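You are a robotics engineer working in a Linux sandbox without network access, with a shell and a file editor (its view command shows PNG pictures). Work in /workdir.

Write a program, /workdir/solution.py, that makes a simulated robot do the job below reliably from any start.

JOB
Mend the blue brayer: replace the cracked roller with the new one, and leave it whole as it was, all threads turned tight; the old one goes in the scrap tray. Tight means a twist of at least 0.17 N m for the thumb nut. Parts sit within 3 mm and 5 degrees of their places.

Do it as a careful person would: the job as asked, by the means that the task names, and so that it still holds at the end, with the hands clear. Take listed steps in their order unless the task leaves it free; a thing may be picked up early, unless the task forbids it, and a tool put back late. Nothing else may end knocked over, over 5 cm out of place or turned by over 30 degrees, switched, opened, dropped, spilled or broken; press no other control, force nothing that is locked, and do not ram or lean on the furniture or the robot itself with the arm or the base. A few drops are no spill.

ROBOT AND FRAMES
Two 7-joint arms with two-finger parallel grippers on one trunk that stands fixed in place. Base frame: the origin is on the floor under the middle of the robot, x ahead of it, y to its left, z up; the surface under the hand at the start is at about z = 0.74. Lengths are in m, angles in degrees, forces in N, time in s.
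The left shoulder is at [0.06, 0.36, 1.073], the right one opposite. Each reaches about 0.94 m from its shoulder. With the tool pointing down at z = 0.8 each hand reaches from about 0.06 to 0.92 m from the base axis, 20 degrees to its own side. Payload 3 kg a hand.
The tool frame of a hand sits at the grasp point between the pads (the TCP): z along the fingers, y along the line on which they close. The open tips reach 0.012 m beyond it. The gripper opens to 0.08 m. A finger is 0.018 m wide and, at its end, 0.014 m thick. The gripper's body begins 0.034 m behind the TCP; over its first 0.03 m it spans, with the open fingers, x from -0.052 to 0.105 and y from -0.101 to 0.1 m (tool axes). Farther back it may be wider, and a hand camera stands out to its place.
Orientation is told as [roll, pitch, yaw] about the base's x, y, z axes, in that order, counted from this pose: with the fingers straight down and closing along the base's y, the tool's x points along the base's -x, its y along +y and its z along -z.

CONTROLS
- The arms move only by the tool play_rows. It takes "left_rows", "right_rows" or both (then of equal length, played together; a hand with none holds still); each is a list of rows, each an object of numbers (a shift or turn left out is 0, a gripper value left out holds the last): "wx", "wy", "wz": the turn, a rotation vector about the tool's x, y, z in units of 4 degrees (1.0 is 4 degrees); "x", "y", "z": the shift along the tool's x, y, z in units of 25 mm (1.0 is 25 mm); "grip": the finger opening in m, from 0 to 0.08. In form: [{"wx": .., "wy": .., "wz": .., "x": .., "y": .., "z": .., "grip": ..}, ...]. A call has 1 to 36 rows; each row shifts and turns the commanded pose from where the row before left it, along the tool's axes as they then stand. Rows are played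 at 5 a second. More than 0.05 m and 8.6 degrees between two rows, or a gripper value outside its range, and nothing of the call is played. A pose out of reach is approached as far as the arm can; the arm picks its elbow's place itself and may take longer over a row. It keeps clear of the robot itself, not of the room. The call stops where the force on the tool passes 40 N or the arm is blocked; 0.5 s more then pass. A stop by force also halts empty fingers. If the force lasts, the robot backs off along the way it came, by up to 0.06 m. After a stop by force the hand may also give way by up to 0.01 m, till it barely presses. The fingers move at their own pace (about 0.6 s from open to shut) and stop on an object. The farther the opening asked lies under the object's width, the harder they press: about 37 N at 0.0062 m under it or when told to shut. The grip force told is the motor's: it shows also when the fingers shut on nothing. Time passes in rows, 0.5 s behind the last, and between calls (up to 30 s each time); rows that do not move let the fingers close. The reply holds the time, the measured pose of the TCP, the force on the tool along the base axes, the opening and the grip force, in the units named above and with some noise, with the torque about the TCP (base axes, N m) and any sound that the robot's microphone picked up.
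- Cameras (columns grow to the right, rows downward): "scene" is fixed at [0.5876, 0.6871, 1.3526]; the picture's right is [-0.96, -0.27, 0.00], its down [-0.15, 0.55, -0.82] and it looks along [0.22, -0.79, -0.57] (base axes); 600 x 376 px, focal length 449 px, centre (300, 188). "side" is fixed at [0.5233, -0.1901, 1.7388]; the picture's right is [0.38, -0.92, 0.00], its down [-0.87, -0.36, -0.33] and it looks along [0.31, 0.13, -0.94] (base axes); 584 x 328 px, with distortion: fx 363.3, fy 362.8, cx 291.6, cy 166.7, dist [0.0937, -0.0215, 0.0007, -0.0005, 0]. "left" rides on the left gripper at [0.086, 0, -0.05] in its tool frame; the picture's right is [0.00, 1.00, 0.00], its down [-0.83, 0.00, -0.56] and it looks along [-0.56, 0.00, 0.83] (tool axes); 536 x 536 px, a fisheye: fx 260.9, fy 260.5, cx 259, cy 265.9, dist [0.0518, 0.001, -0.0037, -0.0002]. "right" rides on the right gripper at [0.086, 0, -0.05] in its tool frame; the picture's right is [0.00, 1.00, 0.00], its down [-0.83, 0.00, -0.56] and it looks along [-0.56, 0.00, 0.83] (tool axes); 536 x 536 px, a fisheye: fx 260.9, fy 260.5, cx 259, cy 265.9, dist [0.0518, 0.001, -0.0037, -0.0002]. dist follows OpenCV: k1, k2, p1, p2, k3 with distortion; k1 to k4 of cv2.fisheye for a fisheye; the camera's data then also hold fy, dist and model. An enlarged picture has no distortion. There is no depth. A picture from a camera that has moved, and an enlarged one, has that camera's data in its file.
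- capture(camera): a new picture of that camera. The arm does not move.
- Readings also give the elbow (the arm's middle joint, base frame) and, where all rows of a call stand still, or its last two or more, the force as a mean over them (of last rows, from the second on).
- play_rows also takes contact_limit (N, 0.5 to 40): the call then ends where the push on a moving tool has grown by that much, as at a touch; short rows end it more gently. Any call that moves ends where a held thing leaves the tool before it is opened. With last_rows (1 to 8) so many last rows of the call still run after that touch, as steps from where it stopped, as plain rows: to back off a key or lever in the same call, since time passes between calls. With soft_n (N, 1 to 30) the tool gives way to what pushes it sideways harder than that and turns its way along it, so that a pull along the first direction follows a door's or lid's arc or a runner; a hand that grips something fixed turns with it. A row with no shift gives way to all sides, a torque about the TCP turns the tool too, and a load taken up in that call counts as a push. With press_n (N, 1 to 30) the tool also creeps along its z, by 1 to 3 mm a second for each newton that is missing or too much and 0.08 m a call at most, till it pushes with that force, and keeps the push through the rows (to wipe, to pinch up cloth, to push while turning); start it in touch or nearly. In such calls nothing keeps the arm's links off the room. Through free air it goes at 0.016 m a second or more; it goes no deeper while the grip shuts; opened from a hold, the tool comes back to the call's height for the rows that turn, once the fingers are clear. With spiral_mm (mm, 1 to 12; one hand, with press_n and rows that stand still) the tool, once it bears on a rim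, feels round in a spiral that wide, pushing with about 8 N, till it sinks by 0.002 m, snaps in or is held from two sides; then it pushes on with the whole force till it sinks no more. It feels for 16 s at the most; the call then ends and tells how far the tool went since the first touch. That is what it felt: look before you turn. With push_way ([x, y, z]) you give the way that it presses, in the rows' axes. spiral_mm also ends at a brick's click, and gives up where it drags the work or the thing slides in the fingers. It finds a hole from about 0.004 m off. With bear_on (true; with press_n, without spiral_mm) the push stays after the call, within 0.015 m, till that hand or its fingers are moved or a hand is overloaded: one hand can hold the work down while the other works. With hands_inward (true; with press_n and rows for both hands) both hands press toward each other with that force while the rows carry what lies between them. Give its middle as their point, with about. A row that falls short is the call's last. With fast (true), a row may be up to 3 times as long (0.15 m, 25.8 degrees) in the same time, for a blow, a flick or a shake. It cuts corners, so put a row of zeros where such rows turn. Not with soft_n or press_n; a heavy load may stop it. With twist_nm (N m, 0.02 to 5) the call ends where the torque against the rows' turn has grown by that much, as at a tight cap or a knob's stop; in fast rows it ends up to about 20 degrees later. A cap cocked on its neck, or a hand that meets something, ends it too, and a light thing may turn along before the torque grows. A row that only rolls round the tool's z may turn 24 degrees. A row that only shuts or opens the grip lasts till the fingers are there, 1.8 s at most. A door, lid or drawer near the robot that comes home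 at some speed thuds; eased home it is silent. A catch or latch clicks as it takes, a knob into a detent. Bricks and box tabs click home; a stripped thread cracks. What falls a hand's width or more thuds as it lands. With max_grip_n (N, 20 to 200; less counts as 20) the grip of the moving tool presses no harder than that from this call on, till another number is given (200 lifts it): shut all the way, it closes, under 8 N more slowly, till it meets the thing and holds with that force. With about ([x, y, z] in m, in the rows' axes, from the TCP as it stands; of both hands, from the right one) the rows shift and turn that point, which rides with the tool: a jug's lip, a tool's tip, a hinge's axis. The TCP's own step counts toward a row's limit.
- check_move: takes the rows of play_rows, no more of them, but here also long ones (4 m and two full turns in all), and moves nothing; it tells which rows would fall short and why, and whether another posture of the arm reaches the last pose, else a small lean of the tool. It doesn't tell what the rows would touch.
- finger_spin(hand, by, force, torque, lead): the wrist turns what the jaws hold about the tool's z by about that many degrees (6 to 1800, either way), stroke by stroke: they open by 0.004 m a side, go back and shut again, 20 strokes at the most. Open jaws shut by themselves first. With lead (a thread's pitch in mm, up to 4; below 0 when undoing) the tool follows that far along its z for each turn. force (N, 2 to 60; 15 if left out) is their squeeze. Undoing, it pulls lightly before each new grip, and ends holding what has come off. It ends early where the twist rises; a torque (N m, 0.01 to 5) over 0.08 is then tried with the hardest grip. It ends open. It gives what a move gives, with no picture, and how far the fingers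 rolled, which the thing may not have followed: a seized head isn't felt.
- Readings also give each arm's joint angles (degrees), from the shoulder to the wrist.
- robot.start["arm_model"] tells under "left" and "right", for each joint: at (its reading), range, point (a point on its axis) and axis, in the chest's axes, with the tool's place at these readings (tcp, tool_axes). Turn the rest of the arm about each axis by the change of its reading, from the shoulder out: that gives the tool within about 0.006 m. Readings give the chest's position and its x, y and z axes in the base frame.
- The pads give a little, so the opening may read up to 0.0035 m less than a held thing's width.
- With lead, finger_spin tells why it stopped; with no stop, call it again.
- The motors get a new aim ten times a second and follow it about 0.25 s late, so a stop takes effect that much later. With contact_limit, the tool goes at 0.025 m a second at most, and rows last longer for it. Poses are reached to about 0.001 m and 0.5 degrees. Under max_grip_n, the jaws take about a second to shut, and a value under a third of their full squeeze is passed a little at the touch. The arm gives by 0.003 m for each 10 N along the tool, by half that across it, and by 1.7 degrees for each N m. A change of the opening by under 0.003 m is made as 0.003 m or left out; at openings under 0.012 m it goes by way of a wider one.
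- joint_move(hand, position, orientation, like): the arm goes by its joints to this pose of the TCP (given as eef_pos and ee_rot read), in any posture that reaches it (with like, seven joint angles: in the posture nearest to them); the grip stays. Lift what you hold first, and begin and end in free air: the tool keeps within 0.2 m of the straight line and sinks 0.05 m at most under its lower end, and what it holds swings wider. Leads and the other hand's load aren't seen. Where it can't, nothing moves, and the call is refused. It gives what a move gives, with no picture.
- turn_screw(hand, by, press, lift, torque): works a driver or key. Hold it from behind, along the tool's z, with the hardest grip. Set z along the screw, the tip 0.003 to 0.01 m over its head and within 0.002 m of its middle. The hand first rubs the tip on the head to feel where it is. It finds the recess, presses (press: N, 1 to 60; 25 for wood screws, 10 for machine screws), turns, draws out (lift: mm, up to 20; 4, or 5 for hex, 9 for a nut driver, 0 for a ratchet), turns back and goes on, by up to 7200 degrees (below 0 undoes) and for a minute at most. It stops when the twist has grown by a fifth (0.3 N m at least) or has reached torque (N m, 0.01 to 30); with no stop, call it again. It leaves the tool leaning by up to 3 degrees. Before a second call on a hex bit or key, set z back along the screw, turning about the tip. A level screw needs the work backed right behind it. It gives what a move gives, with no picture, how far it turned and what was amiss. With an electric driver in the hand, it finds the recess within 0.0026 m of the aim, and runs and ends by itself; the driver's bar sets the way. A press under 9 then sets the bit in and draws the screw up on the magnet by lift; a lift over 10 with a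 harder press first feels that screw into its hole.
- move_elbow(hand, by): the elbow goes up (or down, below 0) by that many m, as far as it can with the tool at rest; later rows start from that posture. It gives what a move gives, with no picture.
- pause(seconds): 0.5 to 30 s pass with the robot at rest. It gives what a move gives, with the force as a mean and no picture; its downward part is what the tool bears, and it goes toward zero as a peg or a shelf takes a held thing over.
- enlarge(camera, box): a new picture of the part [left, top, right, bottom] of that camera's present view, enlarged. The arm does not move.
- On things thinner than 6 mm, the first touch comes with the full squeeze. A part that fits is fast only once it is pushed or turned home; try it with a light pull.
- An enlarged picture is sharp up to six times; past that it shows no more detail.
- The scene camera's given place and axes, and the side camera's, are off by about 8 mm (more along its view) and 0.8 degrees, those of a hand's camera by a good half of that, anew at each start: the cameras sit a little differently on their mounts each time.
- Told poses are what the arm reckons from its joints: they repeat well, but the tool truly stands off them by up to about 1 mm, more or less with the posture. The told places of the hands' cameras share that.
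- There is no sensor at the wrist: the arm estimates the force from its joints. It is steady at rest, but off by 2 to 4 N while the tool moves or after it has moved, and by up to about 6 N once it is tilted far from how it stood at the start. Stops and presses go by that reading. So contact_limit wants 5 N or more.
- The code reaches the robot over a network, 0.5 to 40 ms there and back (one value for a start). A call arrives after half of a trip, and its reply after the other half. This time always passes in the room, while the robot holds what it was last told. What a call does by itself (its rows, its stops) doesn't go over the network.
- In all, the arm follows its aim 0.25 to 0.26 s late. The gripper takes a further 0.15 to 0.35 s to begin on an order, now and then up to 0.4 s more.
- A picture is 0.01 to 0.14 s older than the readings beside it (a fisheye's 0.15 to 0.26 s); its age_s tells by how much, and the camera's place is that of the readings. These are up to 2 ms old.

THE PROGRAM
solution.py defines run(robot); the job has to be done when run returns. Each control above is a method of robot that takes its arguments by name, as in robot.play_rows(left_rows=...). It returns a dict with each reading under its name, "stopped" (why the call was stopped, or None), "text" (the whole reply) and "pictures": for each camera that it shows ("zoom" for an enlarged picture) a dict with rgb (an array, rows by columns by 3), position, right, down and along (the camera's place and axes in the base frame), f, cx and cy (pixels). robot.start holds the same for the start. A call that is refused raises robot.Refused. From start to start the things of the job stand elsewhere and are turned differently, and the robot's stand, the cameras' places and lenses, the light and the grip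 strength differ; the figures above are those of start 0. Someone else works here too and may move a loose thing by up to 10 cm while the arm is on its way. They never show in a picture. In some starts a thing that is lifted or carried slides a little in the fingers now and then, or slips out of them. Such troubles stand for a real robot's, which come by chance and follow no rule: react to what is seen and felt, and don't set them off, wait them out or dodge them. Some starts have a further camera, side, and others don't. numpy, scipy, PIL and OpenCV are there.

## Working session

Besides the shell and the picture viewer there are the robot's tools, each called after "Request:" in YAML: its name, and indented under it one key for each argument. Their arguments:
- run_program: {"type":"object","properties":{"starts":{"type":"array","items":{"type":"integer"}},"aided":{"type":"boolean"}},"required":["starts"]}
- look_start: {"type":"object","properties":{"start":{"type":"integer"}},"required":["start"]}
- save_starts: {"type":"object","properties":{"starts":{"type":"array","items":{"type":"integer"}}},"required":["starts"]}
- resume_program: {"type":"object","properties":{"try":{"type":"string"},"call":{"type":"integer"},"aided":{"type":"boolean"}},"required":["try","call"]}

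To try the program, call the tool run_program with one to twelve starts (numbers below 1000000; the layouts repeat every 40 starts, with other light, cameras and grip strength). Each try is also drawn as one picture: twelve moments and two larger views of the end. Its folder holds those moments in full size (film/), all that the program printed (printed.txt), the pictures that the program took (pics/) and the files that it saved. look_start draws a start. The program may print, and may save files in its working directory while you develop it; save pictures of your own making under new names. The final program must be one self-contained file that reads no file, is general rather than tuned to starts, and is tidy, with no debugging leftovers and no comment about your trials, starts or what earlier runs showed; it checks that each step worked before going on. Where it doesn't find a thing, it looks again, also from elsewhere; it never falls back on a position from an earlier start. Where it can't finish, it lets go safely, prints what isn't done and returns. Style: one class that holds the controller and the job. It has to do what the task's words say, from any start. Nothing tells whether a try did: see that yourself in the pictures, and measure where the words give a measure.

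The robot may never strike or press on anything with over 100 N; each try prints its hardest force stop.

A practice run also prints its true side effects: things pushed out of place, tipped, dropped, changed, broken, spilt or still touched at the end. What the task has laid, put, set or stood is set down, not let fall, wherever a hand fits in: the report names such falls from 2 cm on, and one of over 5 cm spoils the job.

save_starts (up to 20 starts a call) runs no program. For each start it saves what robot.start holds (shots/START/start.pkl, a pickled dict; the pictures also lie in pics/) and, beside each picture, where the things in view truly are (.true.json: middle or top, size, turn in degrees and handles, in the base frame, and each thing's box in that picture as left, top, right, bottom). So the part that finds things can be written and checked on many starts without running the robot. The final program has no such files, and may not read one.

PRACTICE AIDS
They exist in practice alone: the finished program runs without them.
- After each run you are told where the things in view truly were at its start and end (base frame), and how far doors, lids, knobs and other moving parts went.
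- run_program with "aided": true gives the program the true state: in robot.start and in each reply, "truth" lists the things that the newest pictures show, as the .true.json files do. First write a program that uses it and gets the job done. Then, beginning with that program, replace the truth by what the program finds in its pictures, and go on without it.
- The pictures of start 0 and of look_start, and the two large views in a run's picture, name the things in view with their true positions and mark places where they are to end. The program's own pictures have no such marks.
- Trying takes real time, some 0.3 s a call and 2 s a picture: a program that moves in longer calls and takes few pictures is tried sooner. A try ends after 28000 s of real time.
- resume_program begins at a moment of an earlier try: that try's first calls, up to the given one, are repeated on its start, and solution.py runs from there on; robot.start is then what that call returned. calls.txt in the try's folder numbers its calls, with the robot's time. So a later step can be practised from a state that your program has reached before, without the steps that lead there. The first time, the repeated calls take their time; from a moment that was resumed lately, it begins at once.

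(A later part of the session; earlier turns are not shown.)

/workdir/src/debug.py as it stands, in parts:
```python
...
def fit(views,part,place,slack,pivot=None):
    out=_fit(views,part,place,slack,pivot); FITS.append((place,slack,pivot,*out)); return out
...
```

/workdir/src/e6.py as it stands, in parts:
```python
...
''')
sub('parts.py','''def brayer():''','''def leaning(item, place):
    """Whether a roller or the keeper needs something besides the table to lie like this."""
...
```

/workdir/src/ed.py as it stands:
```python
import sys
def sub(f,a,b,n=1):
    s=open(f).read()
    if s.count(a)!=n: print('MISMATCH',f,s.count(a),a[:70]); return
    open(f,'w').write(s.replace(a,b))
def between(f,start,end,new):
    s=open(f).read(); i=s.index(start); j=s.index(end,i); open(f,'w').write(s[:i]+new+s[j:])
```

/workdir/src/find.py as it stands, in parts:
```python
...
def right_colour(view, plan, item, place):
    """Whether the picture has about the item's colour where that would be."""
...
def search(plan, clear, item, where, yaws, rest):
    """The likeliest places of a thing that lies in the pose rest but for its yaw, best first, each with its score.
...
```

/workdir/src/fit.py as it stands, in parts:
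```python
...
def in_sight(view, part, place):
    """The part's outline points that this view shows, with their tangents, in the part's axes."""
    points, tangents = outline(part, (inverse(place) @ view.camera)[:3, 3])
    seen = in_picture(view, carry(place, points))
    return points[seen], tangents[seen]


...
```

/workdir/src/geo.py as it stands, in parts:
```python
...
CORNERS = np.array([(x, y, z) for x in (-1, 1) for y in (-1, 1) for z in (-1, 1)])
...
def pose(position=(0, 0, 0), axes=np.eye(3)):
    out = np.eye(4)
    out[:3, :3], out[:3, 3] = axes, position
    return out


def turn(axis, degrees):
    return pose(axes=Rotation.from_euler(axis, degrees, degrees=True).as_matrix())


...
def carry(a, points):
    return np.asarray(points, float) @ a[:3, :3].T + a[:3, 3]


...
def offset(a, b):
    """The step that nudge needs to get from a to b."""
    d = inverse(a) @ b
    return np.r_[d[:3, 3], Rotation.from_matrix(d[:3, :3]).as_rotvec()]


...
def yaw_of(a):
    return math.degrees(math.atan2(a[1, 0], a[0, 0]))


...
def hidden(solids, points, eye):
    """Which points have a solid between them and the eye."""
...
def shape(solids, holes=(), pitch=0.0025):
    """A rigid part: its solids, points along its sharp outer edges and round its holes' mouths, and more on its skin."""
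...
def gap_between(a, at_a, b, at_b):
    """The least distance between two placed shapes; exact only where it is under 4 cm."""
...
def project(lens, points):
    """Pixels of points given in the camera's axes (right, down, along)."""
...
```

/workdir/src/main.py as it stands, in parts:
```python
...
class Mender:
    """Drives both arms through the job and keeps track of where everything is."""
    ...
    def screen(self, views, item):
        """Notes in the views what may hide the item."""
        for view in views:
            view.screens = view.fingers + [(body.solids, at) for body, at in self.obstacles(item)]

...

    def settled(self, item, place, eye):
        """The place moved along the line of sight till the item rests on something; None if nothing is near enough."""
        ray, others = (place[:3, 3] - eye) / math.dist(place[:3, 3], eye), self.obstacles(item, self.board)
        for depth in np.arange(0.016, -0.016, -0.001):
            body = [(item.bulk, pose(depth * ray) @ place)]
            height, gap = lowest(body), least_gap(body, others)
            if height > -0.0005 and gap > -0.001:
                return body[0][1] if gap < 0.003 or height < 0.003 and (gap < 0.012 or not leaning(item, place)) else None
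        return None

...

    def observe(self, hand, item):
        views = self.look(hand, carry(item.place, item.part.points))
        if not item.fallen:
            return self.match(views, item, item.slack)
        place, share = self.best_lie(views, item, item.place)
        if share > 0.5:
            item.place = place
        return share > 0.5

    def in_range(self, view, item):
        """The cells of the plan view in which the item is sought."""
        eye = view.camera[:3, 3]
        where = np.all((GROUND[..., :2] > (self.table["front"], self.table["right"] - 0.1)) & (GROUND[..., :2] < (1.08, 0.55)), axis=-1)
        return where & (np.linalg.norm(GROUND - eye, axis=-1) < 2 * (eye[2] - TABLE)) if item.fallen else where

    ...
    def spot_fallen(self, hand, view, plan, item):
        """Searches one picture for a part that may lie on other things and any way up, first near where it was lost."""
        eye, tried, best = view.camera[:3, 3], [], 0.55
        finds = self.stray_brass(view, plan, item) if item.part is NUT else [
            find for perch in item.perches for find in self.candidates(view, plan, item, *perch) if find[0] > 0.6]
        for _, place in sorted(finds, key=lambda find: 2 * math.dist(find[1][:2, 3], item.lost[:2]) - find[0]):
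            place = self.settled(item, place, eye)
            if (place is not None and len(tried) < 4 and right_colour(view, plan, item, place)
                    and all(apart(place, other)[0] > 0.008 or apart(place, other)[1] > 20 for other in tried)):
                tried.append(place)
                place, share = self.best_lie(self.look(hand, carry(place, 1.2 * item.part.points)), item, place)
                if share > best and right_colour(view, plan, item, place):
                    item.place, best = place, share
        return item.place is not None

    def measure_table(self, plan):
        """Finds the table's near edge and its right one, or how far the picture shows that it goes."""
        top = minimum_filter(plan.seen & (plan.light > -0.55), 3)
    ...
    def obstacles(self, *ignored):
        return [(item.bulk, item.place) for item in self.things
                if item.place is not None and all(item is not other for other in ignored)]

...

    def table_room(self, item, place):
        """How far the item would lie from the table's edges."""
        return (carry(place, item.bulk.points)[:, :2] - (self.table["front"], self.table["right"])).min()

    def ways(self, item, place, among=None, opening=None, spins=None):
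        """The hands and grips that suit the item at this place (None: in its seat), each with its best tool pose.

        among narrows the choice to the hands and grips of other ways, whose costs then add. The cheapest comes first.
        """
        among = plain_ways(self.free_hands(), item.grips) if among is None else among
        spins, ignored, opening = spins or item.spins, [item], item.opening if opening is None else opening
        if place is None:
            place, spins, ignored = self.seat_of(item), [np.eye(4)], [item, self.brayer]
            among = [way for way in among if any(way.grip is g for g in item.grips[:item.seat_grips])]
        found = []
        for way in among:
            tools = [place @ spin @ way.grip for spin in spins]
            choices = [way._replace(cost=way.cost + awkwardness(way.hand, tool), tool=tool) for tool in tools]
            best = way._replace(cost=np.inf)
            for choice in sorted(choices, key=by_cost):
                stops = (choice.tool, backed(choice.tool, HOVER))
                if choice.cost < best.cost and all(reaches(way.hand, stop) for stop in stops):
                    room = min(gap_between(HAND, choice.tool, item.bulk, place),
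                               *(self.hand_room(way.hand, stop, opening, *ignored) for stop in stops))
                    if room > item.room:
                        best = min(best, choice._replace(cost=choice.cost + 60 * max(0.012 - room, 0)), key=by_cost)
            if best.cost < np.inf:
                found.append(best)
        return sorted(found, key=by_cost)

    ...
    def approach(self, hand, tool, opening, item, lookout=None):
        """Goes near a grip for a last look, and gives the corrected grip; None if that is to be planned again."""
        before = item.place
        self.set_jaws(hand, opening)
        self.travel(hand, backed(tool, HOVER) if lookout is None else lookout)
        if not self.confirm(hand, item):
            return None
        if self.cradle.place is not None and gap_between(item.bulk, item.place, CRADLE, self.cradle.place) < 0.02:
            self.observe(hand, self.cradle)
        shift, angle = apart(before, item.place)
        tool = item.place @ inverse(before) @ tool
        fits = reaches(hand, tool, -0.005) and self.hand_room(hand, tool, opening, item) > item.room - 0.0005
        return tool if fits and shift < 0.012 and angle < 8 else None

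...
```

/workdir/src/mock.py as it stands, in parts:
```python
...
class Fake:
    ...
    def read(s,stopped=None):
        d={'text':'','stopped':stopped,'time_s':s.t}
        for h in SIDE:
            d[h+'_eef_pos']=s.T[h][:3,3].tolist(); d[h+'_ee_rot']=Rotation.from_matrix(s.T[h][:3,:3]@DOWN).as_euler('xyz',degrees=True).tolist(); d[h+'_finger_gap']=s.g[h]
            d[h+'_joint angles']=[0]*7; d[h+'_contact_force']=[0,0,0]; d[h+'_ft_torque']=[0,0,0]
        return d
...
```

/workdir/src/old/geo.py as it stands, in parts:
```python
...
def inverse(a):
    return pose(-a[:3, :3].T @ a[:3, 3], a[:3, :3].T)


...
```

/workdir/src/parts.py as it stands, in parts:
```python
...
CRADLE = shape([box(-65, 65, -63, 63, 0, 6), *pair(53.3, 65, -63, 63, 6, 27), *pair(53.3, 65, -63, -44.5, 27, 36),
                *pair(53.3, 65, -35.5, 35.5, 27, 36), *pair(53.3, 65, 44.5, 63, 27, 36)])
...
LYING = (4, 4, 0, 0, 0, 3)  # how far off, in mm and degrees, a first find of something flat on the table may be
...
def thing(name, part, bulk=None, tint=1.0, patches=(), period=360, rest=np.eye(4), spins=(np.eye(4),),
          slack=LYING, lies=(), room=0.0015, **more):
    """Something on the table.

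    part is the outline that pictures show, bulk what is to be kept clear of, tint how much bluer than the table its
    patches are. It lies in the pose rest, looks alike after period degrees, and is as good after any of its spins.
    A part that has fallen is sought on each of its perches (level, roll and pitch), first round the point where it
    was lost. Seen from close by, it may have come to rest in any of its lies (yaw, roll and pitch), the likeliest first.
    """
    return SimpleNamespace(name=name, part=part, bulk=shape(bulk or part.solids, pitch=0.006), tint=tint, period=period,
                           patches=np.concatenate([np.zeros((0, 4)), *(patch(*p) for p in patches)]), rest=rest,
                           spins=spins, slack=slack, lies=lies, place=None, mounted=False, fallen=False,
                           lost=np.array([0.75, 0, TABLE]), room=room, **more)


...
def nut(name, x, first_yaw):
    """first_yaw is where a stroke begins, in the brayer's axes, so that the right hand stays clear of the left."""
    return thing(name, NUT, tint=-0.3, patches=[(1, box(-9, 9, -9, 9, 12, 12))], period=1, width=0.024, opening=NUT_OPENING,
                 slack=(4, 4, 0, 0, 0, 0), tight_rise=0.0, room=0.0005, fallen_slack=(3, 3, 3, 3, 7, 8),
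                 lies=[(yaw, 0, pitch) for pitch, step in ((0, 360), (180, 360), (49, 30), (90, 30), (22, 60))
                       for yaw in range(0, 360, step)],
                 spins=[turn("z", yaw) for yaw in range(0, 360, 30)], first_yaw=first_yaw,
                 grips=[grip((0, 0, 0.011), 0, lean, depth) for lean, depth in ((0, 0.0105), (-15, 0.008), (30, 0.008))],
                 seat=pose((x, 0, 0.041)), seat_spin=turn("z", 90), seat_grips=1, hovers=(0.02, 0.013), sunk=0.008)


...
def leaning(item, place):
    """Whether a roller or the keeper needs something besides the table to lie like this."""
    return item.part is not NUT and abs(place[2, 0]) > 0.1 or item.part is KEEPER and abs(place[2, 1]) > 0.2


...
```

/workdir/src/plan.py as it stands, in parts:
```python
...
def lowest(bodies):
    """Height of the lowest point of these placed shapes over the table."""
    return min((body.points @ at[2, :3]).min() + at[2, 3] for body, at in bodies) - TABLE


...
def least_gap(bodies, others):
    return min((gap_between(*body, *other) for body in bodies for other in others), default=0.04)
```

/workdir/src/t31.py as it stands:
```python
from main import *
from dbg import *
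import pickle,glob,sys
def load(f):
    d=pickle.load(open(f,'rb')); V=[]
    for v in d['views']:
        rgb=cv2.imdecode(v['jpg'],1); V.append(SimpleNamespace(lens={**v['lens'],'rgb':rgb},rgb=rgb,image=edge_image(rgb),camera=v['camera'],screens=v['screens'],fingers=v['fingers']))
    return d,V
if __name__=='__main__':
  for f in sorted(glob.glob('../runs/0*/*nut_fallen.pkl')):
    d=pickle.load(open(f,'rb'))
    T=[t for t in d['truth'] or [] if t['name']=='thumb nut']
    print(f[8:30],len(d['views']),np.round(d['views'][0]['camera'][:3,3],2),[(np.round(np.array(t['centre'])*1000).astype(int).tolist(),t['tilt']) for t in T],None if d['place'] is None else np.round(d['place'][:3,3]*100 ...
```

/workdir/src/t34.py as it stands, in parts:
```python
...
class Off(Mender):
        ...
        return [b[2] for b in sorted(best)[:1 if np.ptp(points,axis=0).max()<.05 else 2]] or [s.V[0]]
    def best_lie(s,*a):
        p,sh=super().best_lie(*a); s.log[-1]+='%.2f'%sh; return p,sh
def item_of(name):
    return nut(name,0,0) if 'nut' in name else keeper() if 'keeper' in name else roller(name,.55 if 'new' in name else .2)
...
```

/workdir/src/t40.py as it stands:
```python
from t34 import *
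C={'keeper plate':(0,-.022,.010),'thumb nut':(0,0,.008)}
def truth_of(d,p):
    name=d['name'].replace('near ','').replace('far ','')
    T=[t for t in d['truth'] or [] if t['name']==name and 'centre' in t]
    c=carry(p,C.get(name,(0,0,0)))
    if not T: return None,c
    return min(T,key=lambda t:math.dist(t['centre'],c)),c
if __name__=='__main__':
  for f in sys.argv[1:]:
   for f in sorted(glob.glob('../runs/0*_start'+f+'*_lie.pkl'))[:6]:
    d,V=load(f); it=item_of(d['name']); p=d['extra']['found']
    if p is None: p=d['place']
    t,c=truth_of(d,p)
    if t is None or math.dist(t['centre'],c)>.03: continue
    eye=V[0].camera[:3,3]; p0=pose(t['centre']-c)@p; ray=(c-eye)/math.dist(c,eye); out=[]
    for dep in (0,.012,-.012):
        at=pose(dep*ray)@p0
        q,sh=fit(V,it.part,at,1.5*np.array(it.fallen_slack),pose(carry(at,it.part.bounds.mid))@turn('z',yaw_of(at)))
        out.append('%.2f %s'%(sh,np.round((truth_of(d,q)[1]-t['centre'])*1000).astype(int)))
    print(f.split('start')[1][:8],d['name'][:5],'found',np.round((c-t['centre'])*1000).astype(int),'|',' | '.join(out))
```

```bash
cd /workdir/src; cat > e7.py <<'EOF'
from ed import *
between('main.py','    def settled(self, item, place, eye):','    def observe(self, hand, item):','''    def settled(self, item, place, eye, reach=0.016):
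        """The place moved along the line of sight as far off as the item has room, if it has any within this reach."""
        ray, others = (place[:3, 3] - eye) / math.dist(place[:3, 3], eye), self.obstacles(item, self.board)
        for depth in np.arange(reach, -reach, -0.001):
            body = [(item.bulk, pose(depth * ray) @ place)]
            if lowest(body) > -0.0005 and least_gap(body, others) > -0.001:
                return body[0][1]
        return place

    def could_lie(self, item, place):
        """Whether something would bear the item at this place. What it has fallen against may have given way."""
        body = [(item.bulk, place)]
        height, gap = lowest(body), least_gap(body, self.obstacles(item, self.board))
        borne = gap < 0.003 or height < 0.003 and (gap < 0.012 or not leaning(item, place))
        return borne and height > -0.003 and gap > -0.2 * item.bulk.radius

    def best_lie(self, views, item, place):
        """How a fallen part lies near this place, and the share of its outline that the views bear out."""
        self.screen(views, item)
        eye, middle = views[0].camera[:3, 3], item.part.bounds.mid

        def refit(at, looseness, bonus):
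            pivot = pose(carry(at, middle)) @ turn("z", yaw_of(at @ turn("z", 90)) - 90)
            at, share = fit(views, item.part, at, looseness * np.array(item.fallen_slack), pivot)
            return self.settled(item, at, eye, 0.003), share, bonus

        centre = pose(carry(place, middle)) @ turn("z", yaw_of(place))
        lies = [centre @ turn("xyz", (roll, pitch, yaw)) @ pose(-middle) for yaw, roll, pitch in item.lies]
        lies = [place] + [self.settled(item, lie, eye) for lie in lies]
        rough = [refit(lie, 1.5, 0.04 / (1 + n)) for n, lie in enumerate(lies) if n == 0 or self.could_lie(item, lie)]
        fine = [refit(at, 1, bonus) for at, _, bonus in sorted(rough, key=lambda r: -r[1] - r[2])[:4]]
        return max((r for r in fine if self.could_lie(item, r[0])), key=lambda r: r[1] + r[2], default=(None, 0.0))[:2]

''')
sub('main.py','''            if (place is not None and len(tried) < 4 and right_colour(view, plan, item, place)
''','''            if (len(tried) < 4 and self.could_lie(item, place) and right_colour(view, plan, item, place)
''')
sub('main.py','''                    item.place, best = place, share
        return item.place is not None
''','''                    item.place, best = place, share
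        if item.place is not None:
            self.observe_neighbours(hand, item)
        return item.place is not None
''')
sub('main.py','''    def in_range(self, view, item):''','''    def observe_neighbours(self, hand, item):
        for other in self.things:
            if (other is not item and other is not self.board and other.place is not None
                    and gap_between(item.bulk, item.place, other.bulk, other.place) < 0.02):
                self.observe(hand, other)

    def in_range(self, view, item):''')
sub('main.py','''        if self.cradle.place is not None and gap_between(item.bulk, item.place, CRADLE, self.cradle.place) < 0.02:
            self.observe(hand, self.cradle)
''','''        self.observe_neighbours(hand, item)
''')
EOF
python3 e7.py; sed -i 's/^    def best_lie(s,\*a):/    def observe_neighbours(s,*a): pass\n    def best_lie(s,*a):/' t34.py
cat > t41.py <<'EOF'
from t40 import *
import importlib.util,types
old=types.ModuleType('old'); exec(open('old/main_035.py').read(),old.__dict__)
class OffOld(Off):
    settled=old.Mender.settled; best_lie=old.Mender.best_lie
def tiltof(p): return round(math.degrees(math.acos(np.clip(p[2,2],-1,1))))
k=int(sys.argv[1])
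for f in sorted(glob.glob('../runs/03[0-9]*/*nut_lie.pkl'))[k::2]:
    d,V=load(f); it=item_of(d['name']); it.fallen=True
    t,c=truth_of(d,d['place'])
    out=[]
    for cls in (OffOld,Off):
        m=cls(d,V,it); m.log=['']; p,sh=m.best_lie(V,it,d['place'])
        if p is None: out.append((99,99,0)); continue
        t,c=truth_of(d,p)
        out.append((round(math.dist(c,t['centre'])*1000,1) if t else -1,tiltof(p),round(sh,2)))
    if out[0][0]>2.2 or out[1][0]>2.2 or abs(out[0][1]-out[1][1])>8 or t and abs(out[1][1]-t['tilt'])>10: print(f[8:11],f.split('start')[1][:8],t and t['tilt'],out,flush=True)
    else: print('.',end='')
EOF
export OMP_NUM_THREADS=1 OPENBLAS_NUM_THREADS=1; ls ../runs/03[0-9]*/*nut_lie.pkl | wc -l; (timeout 560 python3 t41.py 0 > o0.txt 2>&1 & timeout 560 python3 t41.py 1 > o1.txt 2>&1; wait); cat o0.txt o1.txt
```

```text
339
033 241/v030 None [(-1, 178, 0.71), (-1, 37, 0.43)]
033 241/v032 None [(99, 99, 0), (-1, 178, 0.0)]
.033 241/v038 None [(-1, 178, 0.77), (-1, 30, 0.51)]
..033 241/v044 None [(-1, 178, 0.77), (99, 99, 0)]
.033 242/v030 180 [(99, 99, 0), (0.8, 178, 0.0)]
033 242/v034 180 [(0.7, 179, 0.82), (2.8, 3, 0.69)]
033 242/v037 0 [(99, 99, 0), (0.9, 1, 0.0)]
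033 242/v039 0 [(99, 99, 0), (0.9, 1, 0.0)]
033 242/v046 0 [(99, 99, 0), (0.7, 1, 0.0)]
033 242/v048 0 [(99, 99, 0), (0.7, 1, 0.0)]
.033 242/v059 2 [(4.7, 2, 0.77), (2.0, 2, 0.81)]
..033 242/v065 2 [(5.9, 3, 0.76), (1.8, 2, 0.82)]
..033 244/v026 63 [(99, 99, 0), (6.7, 60, 0.0)]
033 244/v028 63 [(99, 99, 0), (6.7, 60, 0.0)]
033 244/v032 63 [(99, 99, 0), (0.8, 63, 0.66)]
033 244/v034 63 [(12.0, 26, 0.36), (0.7, 63, 0.69)]
.033 244/v038 63 [(99, 99, 0), (0.8, 63, 0.63)]
..033 245/v030 0 [(99, 99, 0), (0.4, 1, 0.0)]
033 245/v034 90 [(99, 99, 0), (0.4, 91, 0.0)]
033 245/v036 90 [(99, 99, 0), (0.4, 91, 0.0)]
..033 245/v049 0 [(99, 99, 0), (0.7, 1, 0.0)]
033 245/v051 0 [(99, 99, 0), (0.7, 1, 0.0)]
033 245/v058 None [(99, 99, 0), (-1, 178, 0.0)]
033 245/v060 None [(99, 99, 0), (-1, 178, 0.0)]
033 245/v065 0 [(26.1, 24, 0.44), (31.4, 24, 0.39)]
033 245/v067 0 [(99, 99, 0), (0.5, 1, 0.0)]
.033 245/v078 0 [(99, 99, 0), (0.6, 1, 0.0)]
033 245/v080 0 [(99, 99, 0), (0.6, 1, 0.0)]
.033 245/v091 22 [(99, 99, 0), (1.3, 22, 0.0)]
............033 247/v040 0 [(99, 99, 0), (62.9, 64, 0.0)]
033 247/v042 0 [(99, 99, 0), (62.9, 64, 0.0)]
033 247/v046 0 [(70.9, 47, 0.65), (67.9, 45, 0.62)]
033 249/v028 0 [(99, 99, 0), (4.3, 2, 0.79)]
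033 249/v032 0 [(99, 99, 0), (5.8, 3, 0.6)]
033 249/v038 0 [(99, 99, 0), (13.3, 162, 0.52)]
033 249/v042 0 [(99, 99, 0), (1.1, 0, 0.68)]
033 249/v056 0 [(64.9, 69, 0.64), (63.2, 68, 0.64)]
033 249/v058 0 [(65.2, 68, 0.63), (63.8, 68, 0.56)]
033 249/v062 0 [(99, 99, 0), (6.0, 2, 0.0)]
033 249/v066 0 [(99, 99, 0), (1.5, 1, 0.8)]
033 249/v068 0 [(99, 99, 0), (13.2, 90, 0.35)]
033 249/v096 0 [(99, 99, 0), (60.7, 68, 0.0)]
033 249/v100 0 [(58.1, 86, 0.58), (60.3, 86, 0.51)]
033 241/v031 None [(99, 99, 0), (-1, 50, 0.0)]
033 241/v035 None [(-1, 178, 0.77), (99, 99, 0)]
..033 241/v041 None [(-1, 178, 0.77), (99, 99, 0)]
..033 242/v029 180 [(99, 99, 0), (0.8, 178, 0.0)]
033 242/v031 180 [(99, 99, 0), (0.8, 178, 0.0)]
033 242/v036 0 [(99, 99, 0), (99, 99, 0)]
033 242/v038 0 [(99, 99, 0), (0.9, 1, 0.0)]
.033 242/v047 0 [(99, 99, 0), (0.7, 1, 0.0)]
.033 242/v056 2 [(99, 99, 0), (5.4, 3, 0.0)]
.033 242/v062 2 [(3.9, 2, 0.78), (2.5, 2, 0.78)]
.....033 244/v031 63 [(4.4, 68, 0.33), (0.5, 63, 0.67)]
.033 244/v035 63 [(99, 99, 0), (0.6, 63, 0.64)]
..033 244/v041 63 [(99, 99, 0), (9.5, 78, 0.49)]
033 245/v029 0 [(99, 99, 0), (0.4, 1, 0.0)]
.033 245/v035 90 [(99, 99, 0), (0.4, 91, 0.0)]
...033 245/v050 0 [(99, 99, 0), (0.7, 1, 0.0)]
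.033 245/v059 None [(99, 99, 0), (-1, 178, 0.0)]
033 245/v063 None [(-1, 178, 0.79), (99, 99, 0)]
033 245/v066 0 [(99, 99, 0), (0.5, 1, 0.0)]
033 245/v068 0 [(99, 99, 0), (0.5, 1, 0.0)]
.033 245/v079 0 [(99, 99, 0), (0.6, 1, 0.0)]
.033 245/v090 22 [(99, 99, 0), (1.3, 22, 0.0)]
.............033 247/v041 0 [(99, 99, 0), (62.9, 64, 0.0)]
033 247/v045 0 [(67.5, 41, 0.62), (64.8, 42, 0.67)]
033 247/v047 0 [(55.2, 13, 0.55), (99, 99, 0)]
033 249/v029 0 [(99, 99, 0), (11.5, 0, 0.0)]
033 249/v037 0 [(99, 99, 0), (12.8, 180, 0.0)]
```

```bash
cd /workdir/src; cat > t41.py <<'EOF'
from t40 import *
import types,os
old=types.ModuleType('old'); exec(open('old/main_035.py').read(),old.__dict__)
class OffOld(Off):
    settled=old.Mender.settled; best_lie=old.Mender.best_lie
def tiltof(p): return round(math.degrees(math.acos(np.clip(p[2,2],-1,1))))
k=int(sys.argv[1]); res={}
files=sorted(glob.glob('../runs/03[0-9]*/*nut_lie.pkl'))[k::2]
cache=pickle.load(open(f'c41_{k}.pkl','rb')) if os.path.exists(f'c41_{k}.pkl') else {}
for f in files:
    d,V=load(f); it=item_of(d['name']); it.fallen=True
    t,c=truth_of(d,d['place'])
    if t is None or math.dist(c,t['centre'])>.015: continue
    px=project(V[0].lens,carry(inverse(V[0].camera),c))
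    if np.abs(px/np.array(V[0].rgb.shape[1::-1])-.5).max()>.12: continue
    for name in sys.argv[2:]:
        if (f,name) in cache: continue
        it.fallen_slack=(3,3,3 if name=='old' else float(name.split('_')[0]),3,7,8)
        m=(OffOld if name=='old' else Off)(d,V,it); m.log=['']; p,sh=m.best_lie(V,it,d['place'])
        cache[f,name]=(t['tilt'],99,99,0) if p is None else (t['tilt'],round(math.dist(truth_of(d,p)[1],t['centre'])*1000,1),tiltof(p),round(sh,2))
    pickle.dump(cache,open(f'c41_{k}.pkl','wb'))
EOF
cat > t42.py <<'EOF'
import pickle,sys,numpy as np
c={**pickle.load(open('c41_0.pkl','rb')),**pickle.load(open('c41_1.pkl','rb'))}
N=sys.argv[1:]; F=sorted({f for f,n in c if all((f,m) in c for m in N)})
good=lambda r: r[3]>.5 and r[1]<3 and abs(r[0]-r[2])<12
for n in N: print(n,len(F),'good',sum(good(c[f,n]) for f in F),'wrong',sum(c[f,n][3]>.5 and not good(c[f,n]) for f in F),'med err',np.median([c[f,n][1] for f in F]))
for f in F:
    if not all(good(c[f,n]) for n in N): print(f.split('start')[1][:8],c[f,N[0]][0],*[('' if good(c[f,n]) else '*')+str(c[f,n][1:]) for n in N])
EOF
export OMP_NUM_THREADS=1 OPENBLAS_NUM_THREADS=1; (timeout 570 python3 t41.py 0 old 1 > o0.txt 2>&1 & timeout 570 python3 t41.py 1 old 1 > o1.txt 2>&1; wait); cat o0.txt o1.txt; python3 t42.py old 1
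```

```text
old 135 good 114 wrong 3 med err 1.0
1 135 good 106 wrong 24 med err 1.1
242/v059 2 *(4.7, 2, 0.77) *(3.5, 3, 0.81)
242/v062 2 *(3.9, 2, 0.78) *(3.5, 3, 0.8)
242/v065 2 *(5.9, 3, 0.76) *(3.3, 2, 0.81)
242/v068 2 (0.5, 2, 0.8) *(3.5, 3, 0.78)
244/v031 63 *(4.4, 68, 0.33) *(3.5, 62, 0.66)
244/v032 63 *(99, 99, 0) *(3.6, 63, 0.64)
244/v034 63 *(12.0, 26, 0.36) *(3.2, 62, 0.65)
244/v035 63 *(99, 99, 0) *(10.8, 78, 0.62)
244/v037 63 *(2.1, 68, 0.39) *(3.2, 62, 0.65)
244/v038 63 *(99, 99, 0) *(11.0, 79, 0.57)
244/v040 63 *(1.6, 67, 0.38) *(3.7, 62, 0.65)
244/v041 63 *(99, 99, 0) *(10.9, 78, 0.49)
246/v034 90 (1.2, 89, 0.63) *(3.6, 88, 0.64)
246/v040 90 (0.6, 89, 0.62) *(3.7, 88, 0.65)
249/v028 0 *(99, 99, 0) *(99, 99, 0)
249/v032 0 *(99, 99, 0) *(20.7, 10, 0.44)
249/v038 0 *(99, 99, 0) *(99, 99, 0)
249/v041 0 *(99, 99, 0) *(10.3, 11, 0.61)
249/v042 0 *(99, 99, 0) *(20.3, 8, 0.45)
249/v066 0 *(99, 99, 0) (1.5, 1, 0.53)
249/v067 0 *(99, 99, 0) *(9.3, 10, 0.61)
249/v068 0 *(99, 99, 0) *(12.0, 114, 0.52)
252/v038 90 (1.0, 93, 0.61) *(2.7, 23, 0.65)
252/v039 90 (0.8, 94, 0.75) *(3.7, 65, 0.87)
252/v041 90 (1.1, 93, 0.57) *(2.2, 25, 0.61)
252/v042 90 (0.2, 94, 0.76) *(3.3, 65, 0.87)
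252/v043 90 *(1.5, 94, 0.43) *(15.0, 93, 0.84)
252/v046 90 *(3.3, 95, 0.33) *(10.4, 88, 0.64)
252/v048 90 (0.5, 94, 0.75) *(3.5, 65, 0.87)
254/v032 180 (0.9, 178, 0.71) *(3.4, 178, 0.7)
```

```bash
cd /workdir/src; cat > t43.py <<'EOF'
from t40 import *
ims=[]
for f in sys.argv[1:]:
  for f in sorted(glob.glob('../runs/0*_start'+f+'*_lie.pkl')):
    d,V=load(f); it=item_of(d['name']); m=Off(d,V,it); m.screen(V,it); eye=V[0].camera[:3,3]
    p=d['place']; q,sh=fit(V,it.part,p,(1,1,1,1,1,1)); body=[(it.bulk,q)]
    print(f[-30:],'at old place: share %.2f'%sh,np.round(offset(p,q)[:3]*1000,1),'height %.1f gap %.1f'%(lowest(body)*1000,least_gap(body,m.obs[1:])*1000), len(in_sight(V[0],it.part,q)[0]))
    im=V[0].rgb.copy()
    for pl,col in ((q,(0,255,0)),(d['extra']['found'],(255,0,0))):
        if pl is not None:
            for x in project(V[0].lens,carry(inverse(V[0].camera)@pl,in_sight(V[0],it.part,pl)[0])): cv2.circle(im,tuple(int(a) for a in x),1,col,-1)
    ims.append(cv2.resize(im,(480,480)))
cv2.imwrite('/workdir/view/a.png',np.hstack(ims)[...,::-1])
EOF
export OMP_NUM_THREADS=1 OPENBLAS_NUM_THREADS=1; python3 t43.py 336/v039 336/v041
```

```text
6/v039_272_farthumbnut_lie.pkl at old place: share 0.39 [-0.4  0.3  0.1] height -0.1 gap 3.2 30
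6/v041_282_farthumbnut_lie.pkl at old place: share 0.23 [ 1.6 -0.6  0.8] height -1.3 gap 2.9 208
```

View /workdir/view/a.png

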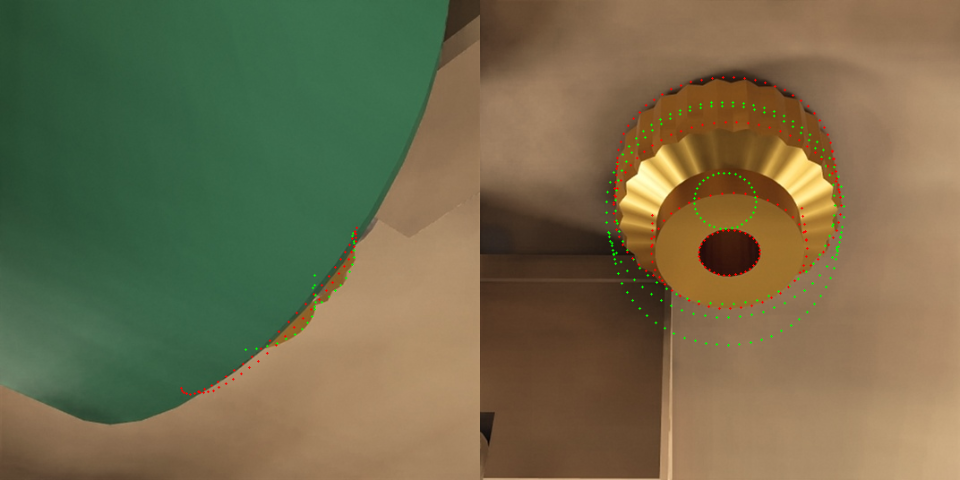

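```bash
cd /workdir/src; cat > e8.py <<'EOF'
from ed import *
sub('main.py','gap > -0.2 * item.bulk.radius','gap > -item.push')
sub('main.py','return self.settled(item, at, eye, 0.003), share, bonus','return self.settled(item, at, eye, item.depth_error), share, bonus')
sub('parts.py','''          slack=LYING, lies=(), room=0.0015, **more):''','''          slack=LYING, lies=(), room=0.0015, depth_error=0.003, push=0.012, **more):''')
sub('parts.py','''the likeliest first.
    """
    return Simple''','''the likeliest first.
    Its size in a picture gives its distance to within depth_error, and it may have moved what it hit by push.
    """
    return Simple''')
sub('parts.py','''room=room, **more)''','''room=room, depth_error=depth_error, push=push, **more)''')
sub('parts.py','''fallen_slack=(3, 3, 3, 3, 7, 8),
''','''fallen_slack=(3, 3, 3, 3, 7, 8),
                 depth_error=0.016, push=0.001,
''')
sub('main.py','''                    if room > item.room:
                        best = min(best, choice._replace(cost=choice.cost + 60 * max(0.012 - room, 0)), key=by_cost)
''','''                    if room > item.room:
                        cost = choice.cost + 60 * max(0.012 - room, 0) + self.hidden_share(way.hand, stops[1], item, place, *ignored)
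                        best = min(best, choice._replace(cost=cost), key=by_cost)
''')
sub('main.py','''    def table_room(self, item, place):''','''    def hidden_share(self, hand, tool, item, place, *ignored):
        """How much of the item other things would hide from the hand's camera."""
        points = carry(place, item.part.bounds.mid + 0.6 * item.part.bounds.half * CORNERS)
        eye = (tool @ self.eye[hand])[:3, 3]
        return np.mean(np.any([hidden(body.solids, carry(inverse(at), points), carry(inverse(at), eye))
                               for body, at in self.obstacles(*ignored)], axis=0))

    def table_room(self, item, place):''')
EOF
python3 e8.py; grep -n "eye" mock.py | head; sed -i "s/it.fallen_slack=(3,3,3 if.*/pass/" t41.py
export OMP_NUM_THREADS=1 OPENBLAS_NUM_THREADS=1; (timeout 570 python3 t41.py 0 b > o0.txt 2>&1 & timeout 570 python3 t41.py 1 b > o1.txt 2>&1; wait); cat o0.txt o1.txt; python3 t42.py old b
```

```text
old 135 good 114 wrong 3 med err 1.0
b 135 good 126 wrong 7 med err 0.9
242/v059 2 *(4.7, 2, 0.77) (1.8, 2, 0.82)
242/v062 2 *(3.9, 2, 0.78) (1.5, 2, 0.77)
242/v065 2 *(5.9, 3, 0.76) (0.8, 2, 0.78)
244/v031 63 *(4.4, 68, 0.33) (0.5, 63, 0.67)
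244/v032 63 *(99, 99, 0) (0.8, 63, 0.66)
244/v034 63 *(12.0, 26, 0.36) (0.7, 63, 0.69)
244/v035 63 *(99, 99, 0) (0.6, 63, 0.64)
244/v037 63 *(2.1, 68, 0.39) (0.5, 63, 0.67)
244/v038 63 *(99, 99, 0) (0.8, 63, 0.63)
244/v040 63 *(1.6, 67, 0.38) (0.6, 63, 0.69)
244/v041 63 *(99, 99, 0) *(4.7, 95, 0.29)
249/v028 0 *(99, 99, 0) *(17.2, 1, 0.79)
249/v032 0 *(99, 99, 0) *(17.2, 0, 0.69)
249/v038 0 *(99, 99, 0) *(16.9, 1, 0.75)
249/v041 0 *(99, 99, 0) *(17.0, 0, 0.86)
249/v042 0 *(99, 99, 0) *(17.2, 0, 0.68)
249/v066 0 *(99, 99, 0) *(15.5, 0, 0.79)
249/v067 0 *(99, 99, 0) *(15.4, 0, 0.82)
249/v068 0 *(99, 99, 0) *(99, 99, 0)
252/v043 90 *(1.5, 94, 0.43) (1.1, 89, 0.55)
252/v046 90 *(3.3, 95, 0.33) (0.9, 89, 0.56)
```

```bash
cd /workdir/src; export OMP_NUM_THREADS=1 OPENBLAS_NUM_THREADS=1; (python3 t34.py 330/v04 323/v04 282/v09 > o0.txt 2>&1 & python3 t34.py 349/v05 293/v07 285/v0 > o1.txt 2>&1; wait); cat o0.txt o1.txt
```

```text
330/v040 [([702, 69, 762], 18)] => False [699  59 777]z0.52 [704  52 776]z0.00 [700  60 776]z0.51 [704  46 786]z0.27
330/v043 [([702, 69, 762], 18)] => ([703, 70, 763], 0) [704  69 762]z0.65 [708  83 790]z0.44 [707  83 791]z0.43 [697  80 780]z0.44
330/v045 [([702, 69, 762], 18)] => ([702, 70, 763], 0) [693  71 780]z0.68 [693  70 781]z0.34 [700  69 783]z0.68 [705  69 762]z0.68
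323/v042 [([712, -91, 770], 90)] => ([712, -90, 771], 0) [696 -89 797]z0.48 [697 -91 780]z0.00 [708 -92 762]z0.69 [696 -92 797]z0.48
323/v044 [([712, -91, 770], 90)] => ([712, -91, 770], 3) [704 -91 780]z0.67 [702 -97 762]z0.67 [730 -84 797]z0.38 [702 -97 762]z0.67
323/v047 [([712, -91, 770], 90)] => False [696 -98 798]z0.45 [686 -98 798]z0.45 [705 -88 762]z0.00 [706 -97 785]z0.46
282/v090 [([629, -472, 770], 41)] => False [732 495 745]z0.00 [901 485 745]z0.17 [733 507 745]z0.00 [877 514 745]z0.00
282/v092 [([629, -472, 770], 41)] => ([630, -471, 768], 41) [ 636 -157  780]z0.46 [ 627 -466  770]z0.73 [ 624 -473  767]z0.42 [ 629 -469  765]z0.72
282/v094 [([629, -472, 770], 41)] => False [825 514 745]z0.00 [825 498 745]z0.00 [774 535 745]z0.00 [797 541 745]z0.00
282/v096 [([629, -472, 770], 41)] => False [ 634 -171  796]z0.33
349/v051 [([684, 53, 788], 63)] => False [681  58 802]z0.42 [657  38 802]z0.16 [701  43 780]z0.17 [637  34 780]z0.27
349/v057 [([736, 158, 762], 68)] => ([736, 159, 762], 0) [738 154 778]z0.65 [728 147 788]z0.35 [730 152 776]z0.66 [743 155 762]z0.66
293/v072 [([726, -244, 782], 146)] => ([726, -244, 782], 18) [ 724 -245  782]z0.80 [ 732 -245  781]z0.80 [ 702 -244  798]z0.79 [ 721 -239  780]z0.33
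293/v075 [([606, -344, 767], 33)] => ([606, -345, 768], 34) [ 615 -349  768]z0.72 [ 577 -326  745]z0.00 [ 699 -289  788]z0.21 [696 -69 767]z0.23
293/v077 [([606, -344, 767], 33)] => ([606, -345, 767], 34) [ 612 -348  765]z0.75 [ 604 -341  745]z0.00 [ 614 -351  767]z0.37 [ 617 -351  767]z0.42
293/v079 [([606, -344, 767], 33)] => ([608, -344, 775], 17) [ 604 -347  745]z0.00 [ 609 -341  761]z0.59 [ 613 -338  765]z0.61 [ 583 -326  745]z0.00
285/v019 [([743, -159, 762], 68)] => ([743, -160, 762], 0) [ 745 -163  762]z0.80 [ 745 -158  762]z0.79 [ 748 -163  762]z0.80 [ 760 -156  762]z0.80
285/v025 [([670, -147, 762], 22)] => ([670, -148, 762], 0) [ 668 -151  762]z0.79 [ 651 -170  762]z0.28 [ 676 -135  762]z0.65 [ 681 -156  762]z0.00
285/v056 [([670, -330, 775], 24)] => ([670, -331, 775], 23) [ 671 -324  772]z0.71 [ 692 -323  780]z0.68 [ 661 -327  780]z0.68 [ 725 -327  765]z0.28
285/v058 [([670, -330, 775], 24)] => ([670, -331, 776], 24) [ 673 -324  773]p0.65 [ 677 -328  778]p0.65 [ 677 -320  767]p0.66 [ 651 -191  788]z0.28
```

```bash
cd /workdir/runs; n=$(grep -n "v028" -r 033_start249/log.txt | head -1); ls 033_start249 | grep -E "v02[5-9]" ; python3 - <<'EOF'
import pickle,glob,numpy as np
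for f in sorted(glob.glob('033_start249/v028*'))+sorted(glob.glob('033_start249/v066*')):
    d=pickle.load(open(f,'rb')); print(f,[(t['name'],t['centre'],t['tilt']) for t in d['truth'] if t['name'] in('thumb nut','keeper plate','brayer frame')], np.round(d['place'][:3,3],3))
EOF
grep -E "INJECTED|held thing left|FAILED|RESULT" 033_start249/log.txt | cut -c1-160
```

```text
v025_165_nearthumbnut_match.pkl
v026_183_nearthumbnut_fallen.pkl
v027_183_nearthumbnut_spot.pkl
v028_192_nearthumbnut_lie.pkl
v029_194_nearthumbnut_lie.pkl
033_start249/v028_192_nearthumbnut_lie.pkl [('brayer frame', [0.69, -0.138, 0.766], 0), ('keeper plate', [0.684, -0.202, 0.786], 0), ('thumb nut', [0.737, -0.192, 0.805], 0), ('thumb nut', [0.736, -0.185, 0.789], 0)] [ 0.749 -0.185  0.782]
033_start249/v066_335_nearthumbnut_lie.pkl [('brayer frame', [0.69, -0.142, 0.766], 0), ('keeper plate', [0.68, -0.206, 0.786], 0), ('thumb nut', [0.732, -0.193, 0.805], 0), ('thumb nut', [0.733, -0.191, 0.789], 0)] [ 0.729 -0.196  0.78 ]
 172  289.2 INJECTED [ 736.7 -192.   813.2][ 0.2  0.  24.6]
 643 1262.9 RESULT FAIL near thumb nut RuntimeError: the near thumb nut is nowhere to be seen [([0.732, -0.193, 0.805], 0), ([0.733, -0.191, 0.789], 0)]
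 643 1262.9 FAILED
```

```bash
cd /workdir/runs; python3 - <<'EOF'
import glob,re
for f in sorted(glob.glob('0*/log.txt')):
    L=open(f).read().split('\n')
    for i,l in enumerate(L):
        if 'held thing left' in l:
            prev=[x for x in L[max(0,i-12):i] if re.search(r' (take|insert|lay|scrap|lift_off|set_aside|bring) ',x)]
            nxt=[x for x in L[i:i+25] if re.search(r'spot \w+ .* True|lift_off ->',x)]
            row=re.search(r'row (\d+)',l)
            print(f[:12],l.split()[0],'row',row and row.group(1),'|',re.sub(r'\s+',' ',prev[-1])[10:60] if prev else '','|',re.sub(r'\s+',' ',nxt[0])[16:95] if nxt else '')
EOF
```

```text
028_start122 59 row 13 | ay [ 735. -510. 761.9][0. 0. 0.] | ight new roller True [ 802. -236. 762.6][-0. -0.2 69.3] err[1. 0. 0.6] yaw 69.3
028_start126 451 row 2 |  take -> True | 
028_start131 364 row 9 |  take -> True | right near thumb nut True [ 614. -236.2 740. ][-0. 0. 0.] err[-0. -0.2 -0. ] ya
028_start131 465 row 11 |  take -> True | 
028_start139 463 row 5 |  | right brayer True [677.6 55.8 740. ][ 0. -0. -63.5] err[-0.8 -0.5 -0. ] yaw -63
029_start121 618 row 4 |  | 
029_start162 57 row 7 | ay [ 735. -513. 761.9][0. 0. 0.] | ight new roller True [ 816.1 -132.1 762.7][-0. -0.4 94.1] err[0.1 0.9 0.7] yaw 
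032_start218 160 row 17 |  lay [ 674. -339. 740.][0. 0. 0.] | right near thumb nut True [ 695.9 -308.3 735.3][-0.9 -0.7 0. ] err[ 1.8 -2.2 -4
032_start229 124 row 5 |  lay [ 643. -297. 740.][0. 0. 0.] | right near thumb nut True [642. -34.1 777.4][0.3 0.1 0. ] err[ 0.1 1.9 -3.6] ya
032_start229 282 row 8 |  take -> True | left cracked roller True [648.9 186.9 762.7][ -0. -0.2 104.5] err[-1.1 -0.1 0.7
032_start229 389 row 8 |  take -> True | right keeper plate True [ 704.8 -426.2 738.6][-0.5 -0.4 -0.3] err[ 1.6 -1.1 -1.
033_start245 213 row 14 |  lay [ 646. -197. 740.][0. 0. 0.] | right near thumb nut True [ 667. -182.3 753. ][177.4 88.5 104.8] err[ 0.4 0. -0
033_start245 433 row 4 |  lay [ 746. -457. 740.][0. 0. 0.] | right near thumb nut True [ 751.6 -409.2 739.9][-0.5 0.3 -0.1] err[ 0.6 -0.1 -0
034_start282 63 row 7 | lay [ 735. -516. 761.9][0. 0. 0.] | ight new roller True [ 815.2 -136.4 762.3][-0. -0.5 85.5] err[-0.8 0.6 0.3] yaw
034_start282 438 row 7 |  take -> True | right keeper plate True [ 748. -217.8 751.4][-0.7 9. 71.7] err[-0.7 0.9 0.6] ya
034_start282 490 row 10 |  lay [ 595. -476. 740.][0. 0. 0.] | right near thumb nut True [ 622.6 -334.2 739.9][-0.2 0.5 0.1] err[ 0.7 0.8 -0.1
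034_start300 62 row 6 | ay [ 754. -444. 761.9][ 0. 0. 150.] | ight new roller True [ 900.4 -326.9 770.6][ 3. -0.3 -20.1] err[ 0.4 -0.9 0.6] y
034_start300 304 row 15 |  lay [ 754. -344. 740.][0. 0. 0.] | right far thumb nut True [ 788.5 -234. 740.1][-0.1 0.3 0.3] err[ 0.6 -1. 0.1] y
034_start300 354 row 5 |  lay [ 734. -544. 740.][0. 0. 0.] | right keeper plate True [ 722.6 -134.3 791.4][15.2 0.3 0.4] err[ 0.8 -0.2 0.3] 
034_start300 828 row 9 | 6 take -> True |  right far thumb nut True [ 774.1 -132.6 740.3][-0.1 0.5 1.2] err[ 0.2 -0.6 0.3
035_start323 145 row 13 |  lay [ 754. -265. 740.][0. 0. 0.] | right near thumb nut True [ 716.6 -157.5 739.8][-0.7 0.2 -0. ] err[-0.4 0.5 -0.
035_start329 617 row 9 | 0 take -> True |  right new roller True [ 677.6 -465.2 775.4][ 0.2 0.2 126.8] err[-1.4 -5.2 13.4
035_start329 843 row 9 | 5 take -> True |  right far thumb nut True [ 750. -242.6 739.9][-0. -0.9 0.4] err[ 0.8 0.4 -0.1]
035_start331 626 row 16 | 5 lay [ 715. -424. 757.8][149.9 -71. 32.4] |  right far thumb nut True [ 756.8 -383. 756.7][-178.4 0.6 180. ] err[ 0.9 -1.2 
035_start338 270 row 4 |  lay [ 754. -244. 742.1][-6.2 6.2 37. ] | right near thumb nut True [ 693.5 -170. 790.1][-6.4 41.9 80.3] err[-0.5 0.4 1. 
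035_start349 451 row 1 |  take cracked roller Way(left,[751.8 148.9 777.1][ | right cracked roller True [736.3 156.9 765.3][ 0.5 -1. 169.1] err[-1.7 -5.1 3.3
035_start357 414 row 5 |  lay [ 643. -195. 740.][0. 0. 0.] | right far thumb nut True [ 678.5 -112.5 740. ][0.6 0.1 0.1] err[-0.5 0.5 0. ] y
035_start357 516 row 5 |  take -> True | left cracked roller True [654.5 7.7 770.2][ 0.4 -0.1 2.3] err[ 0.5 -0.3 0.2] ya
```

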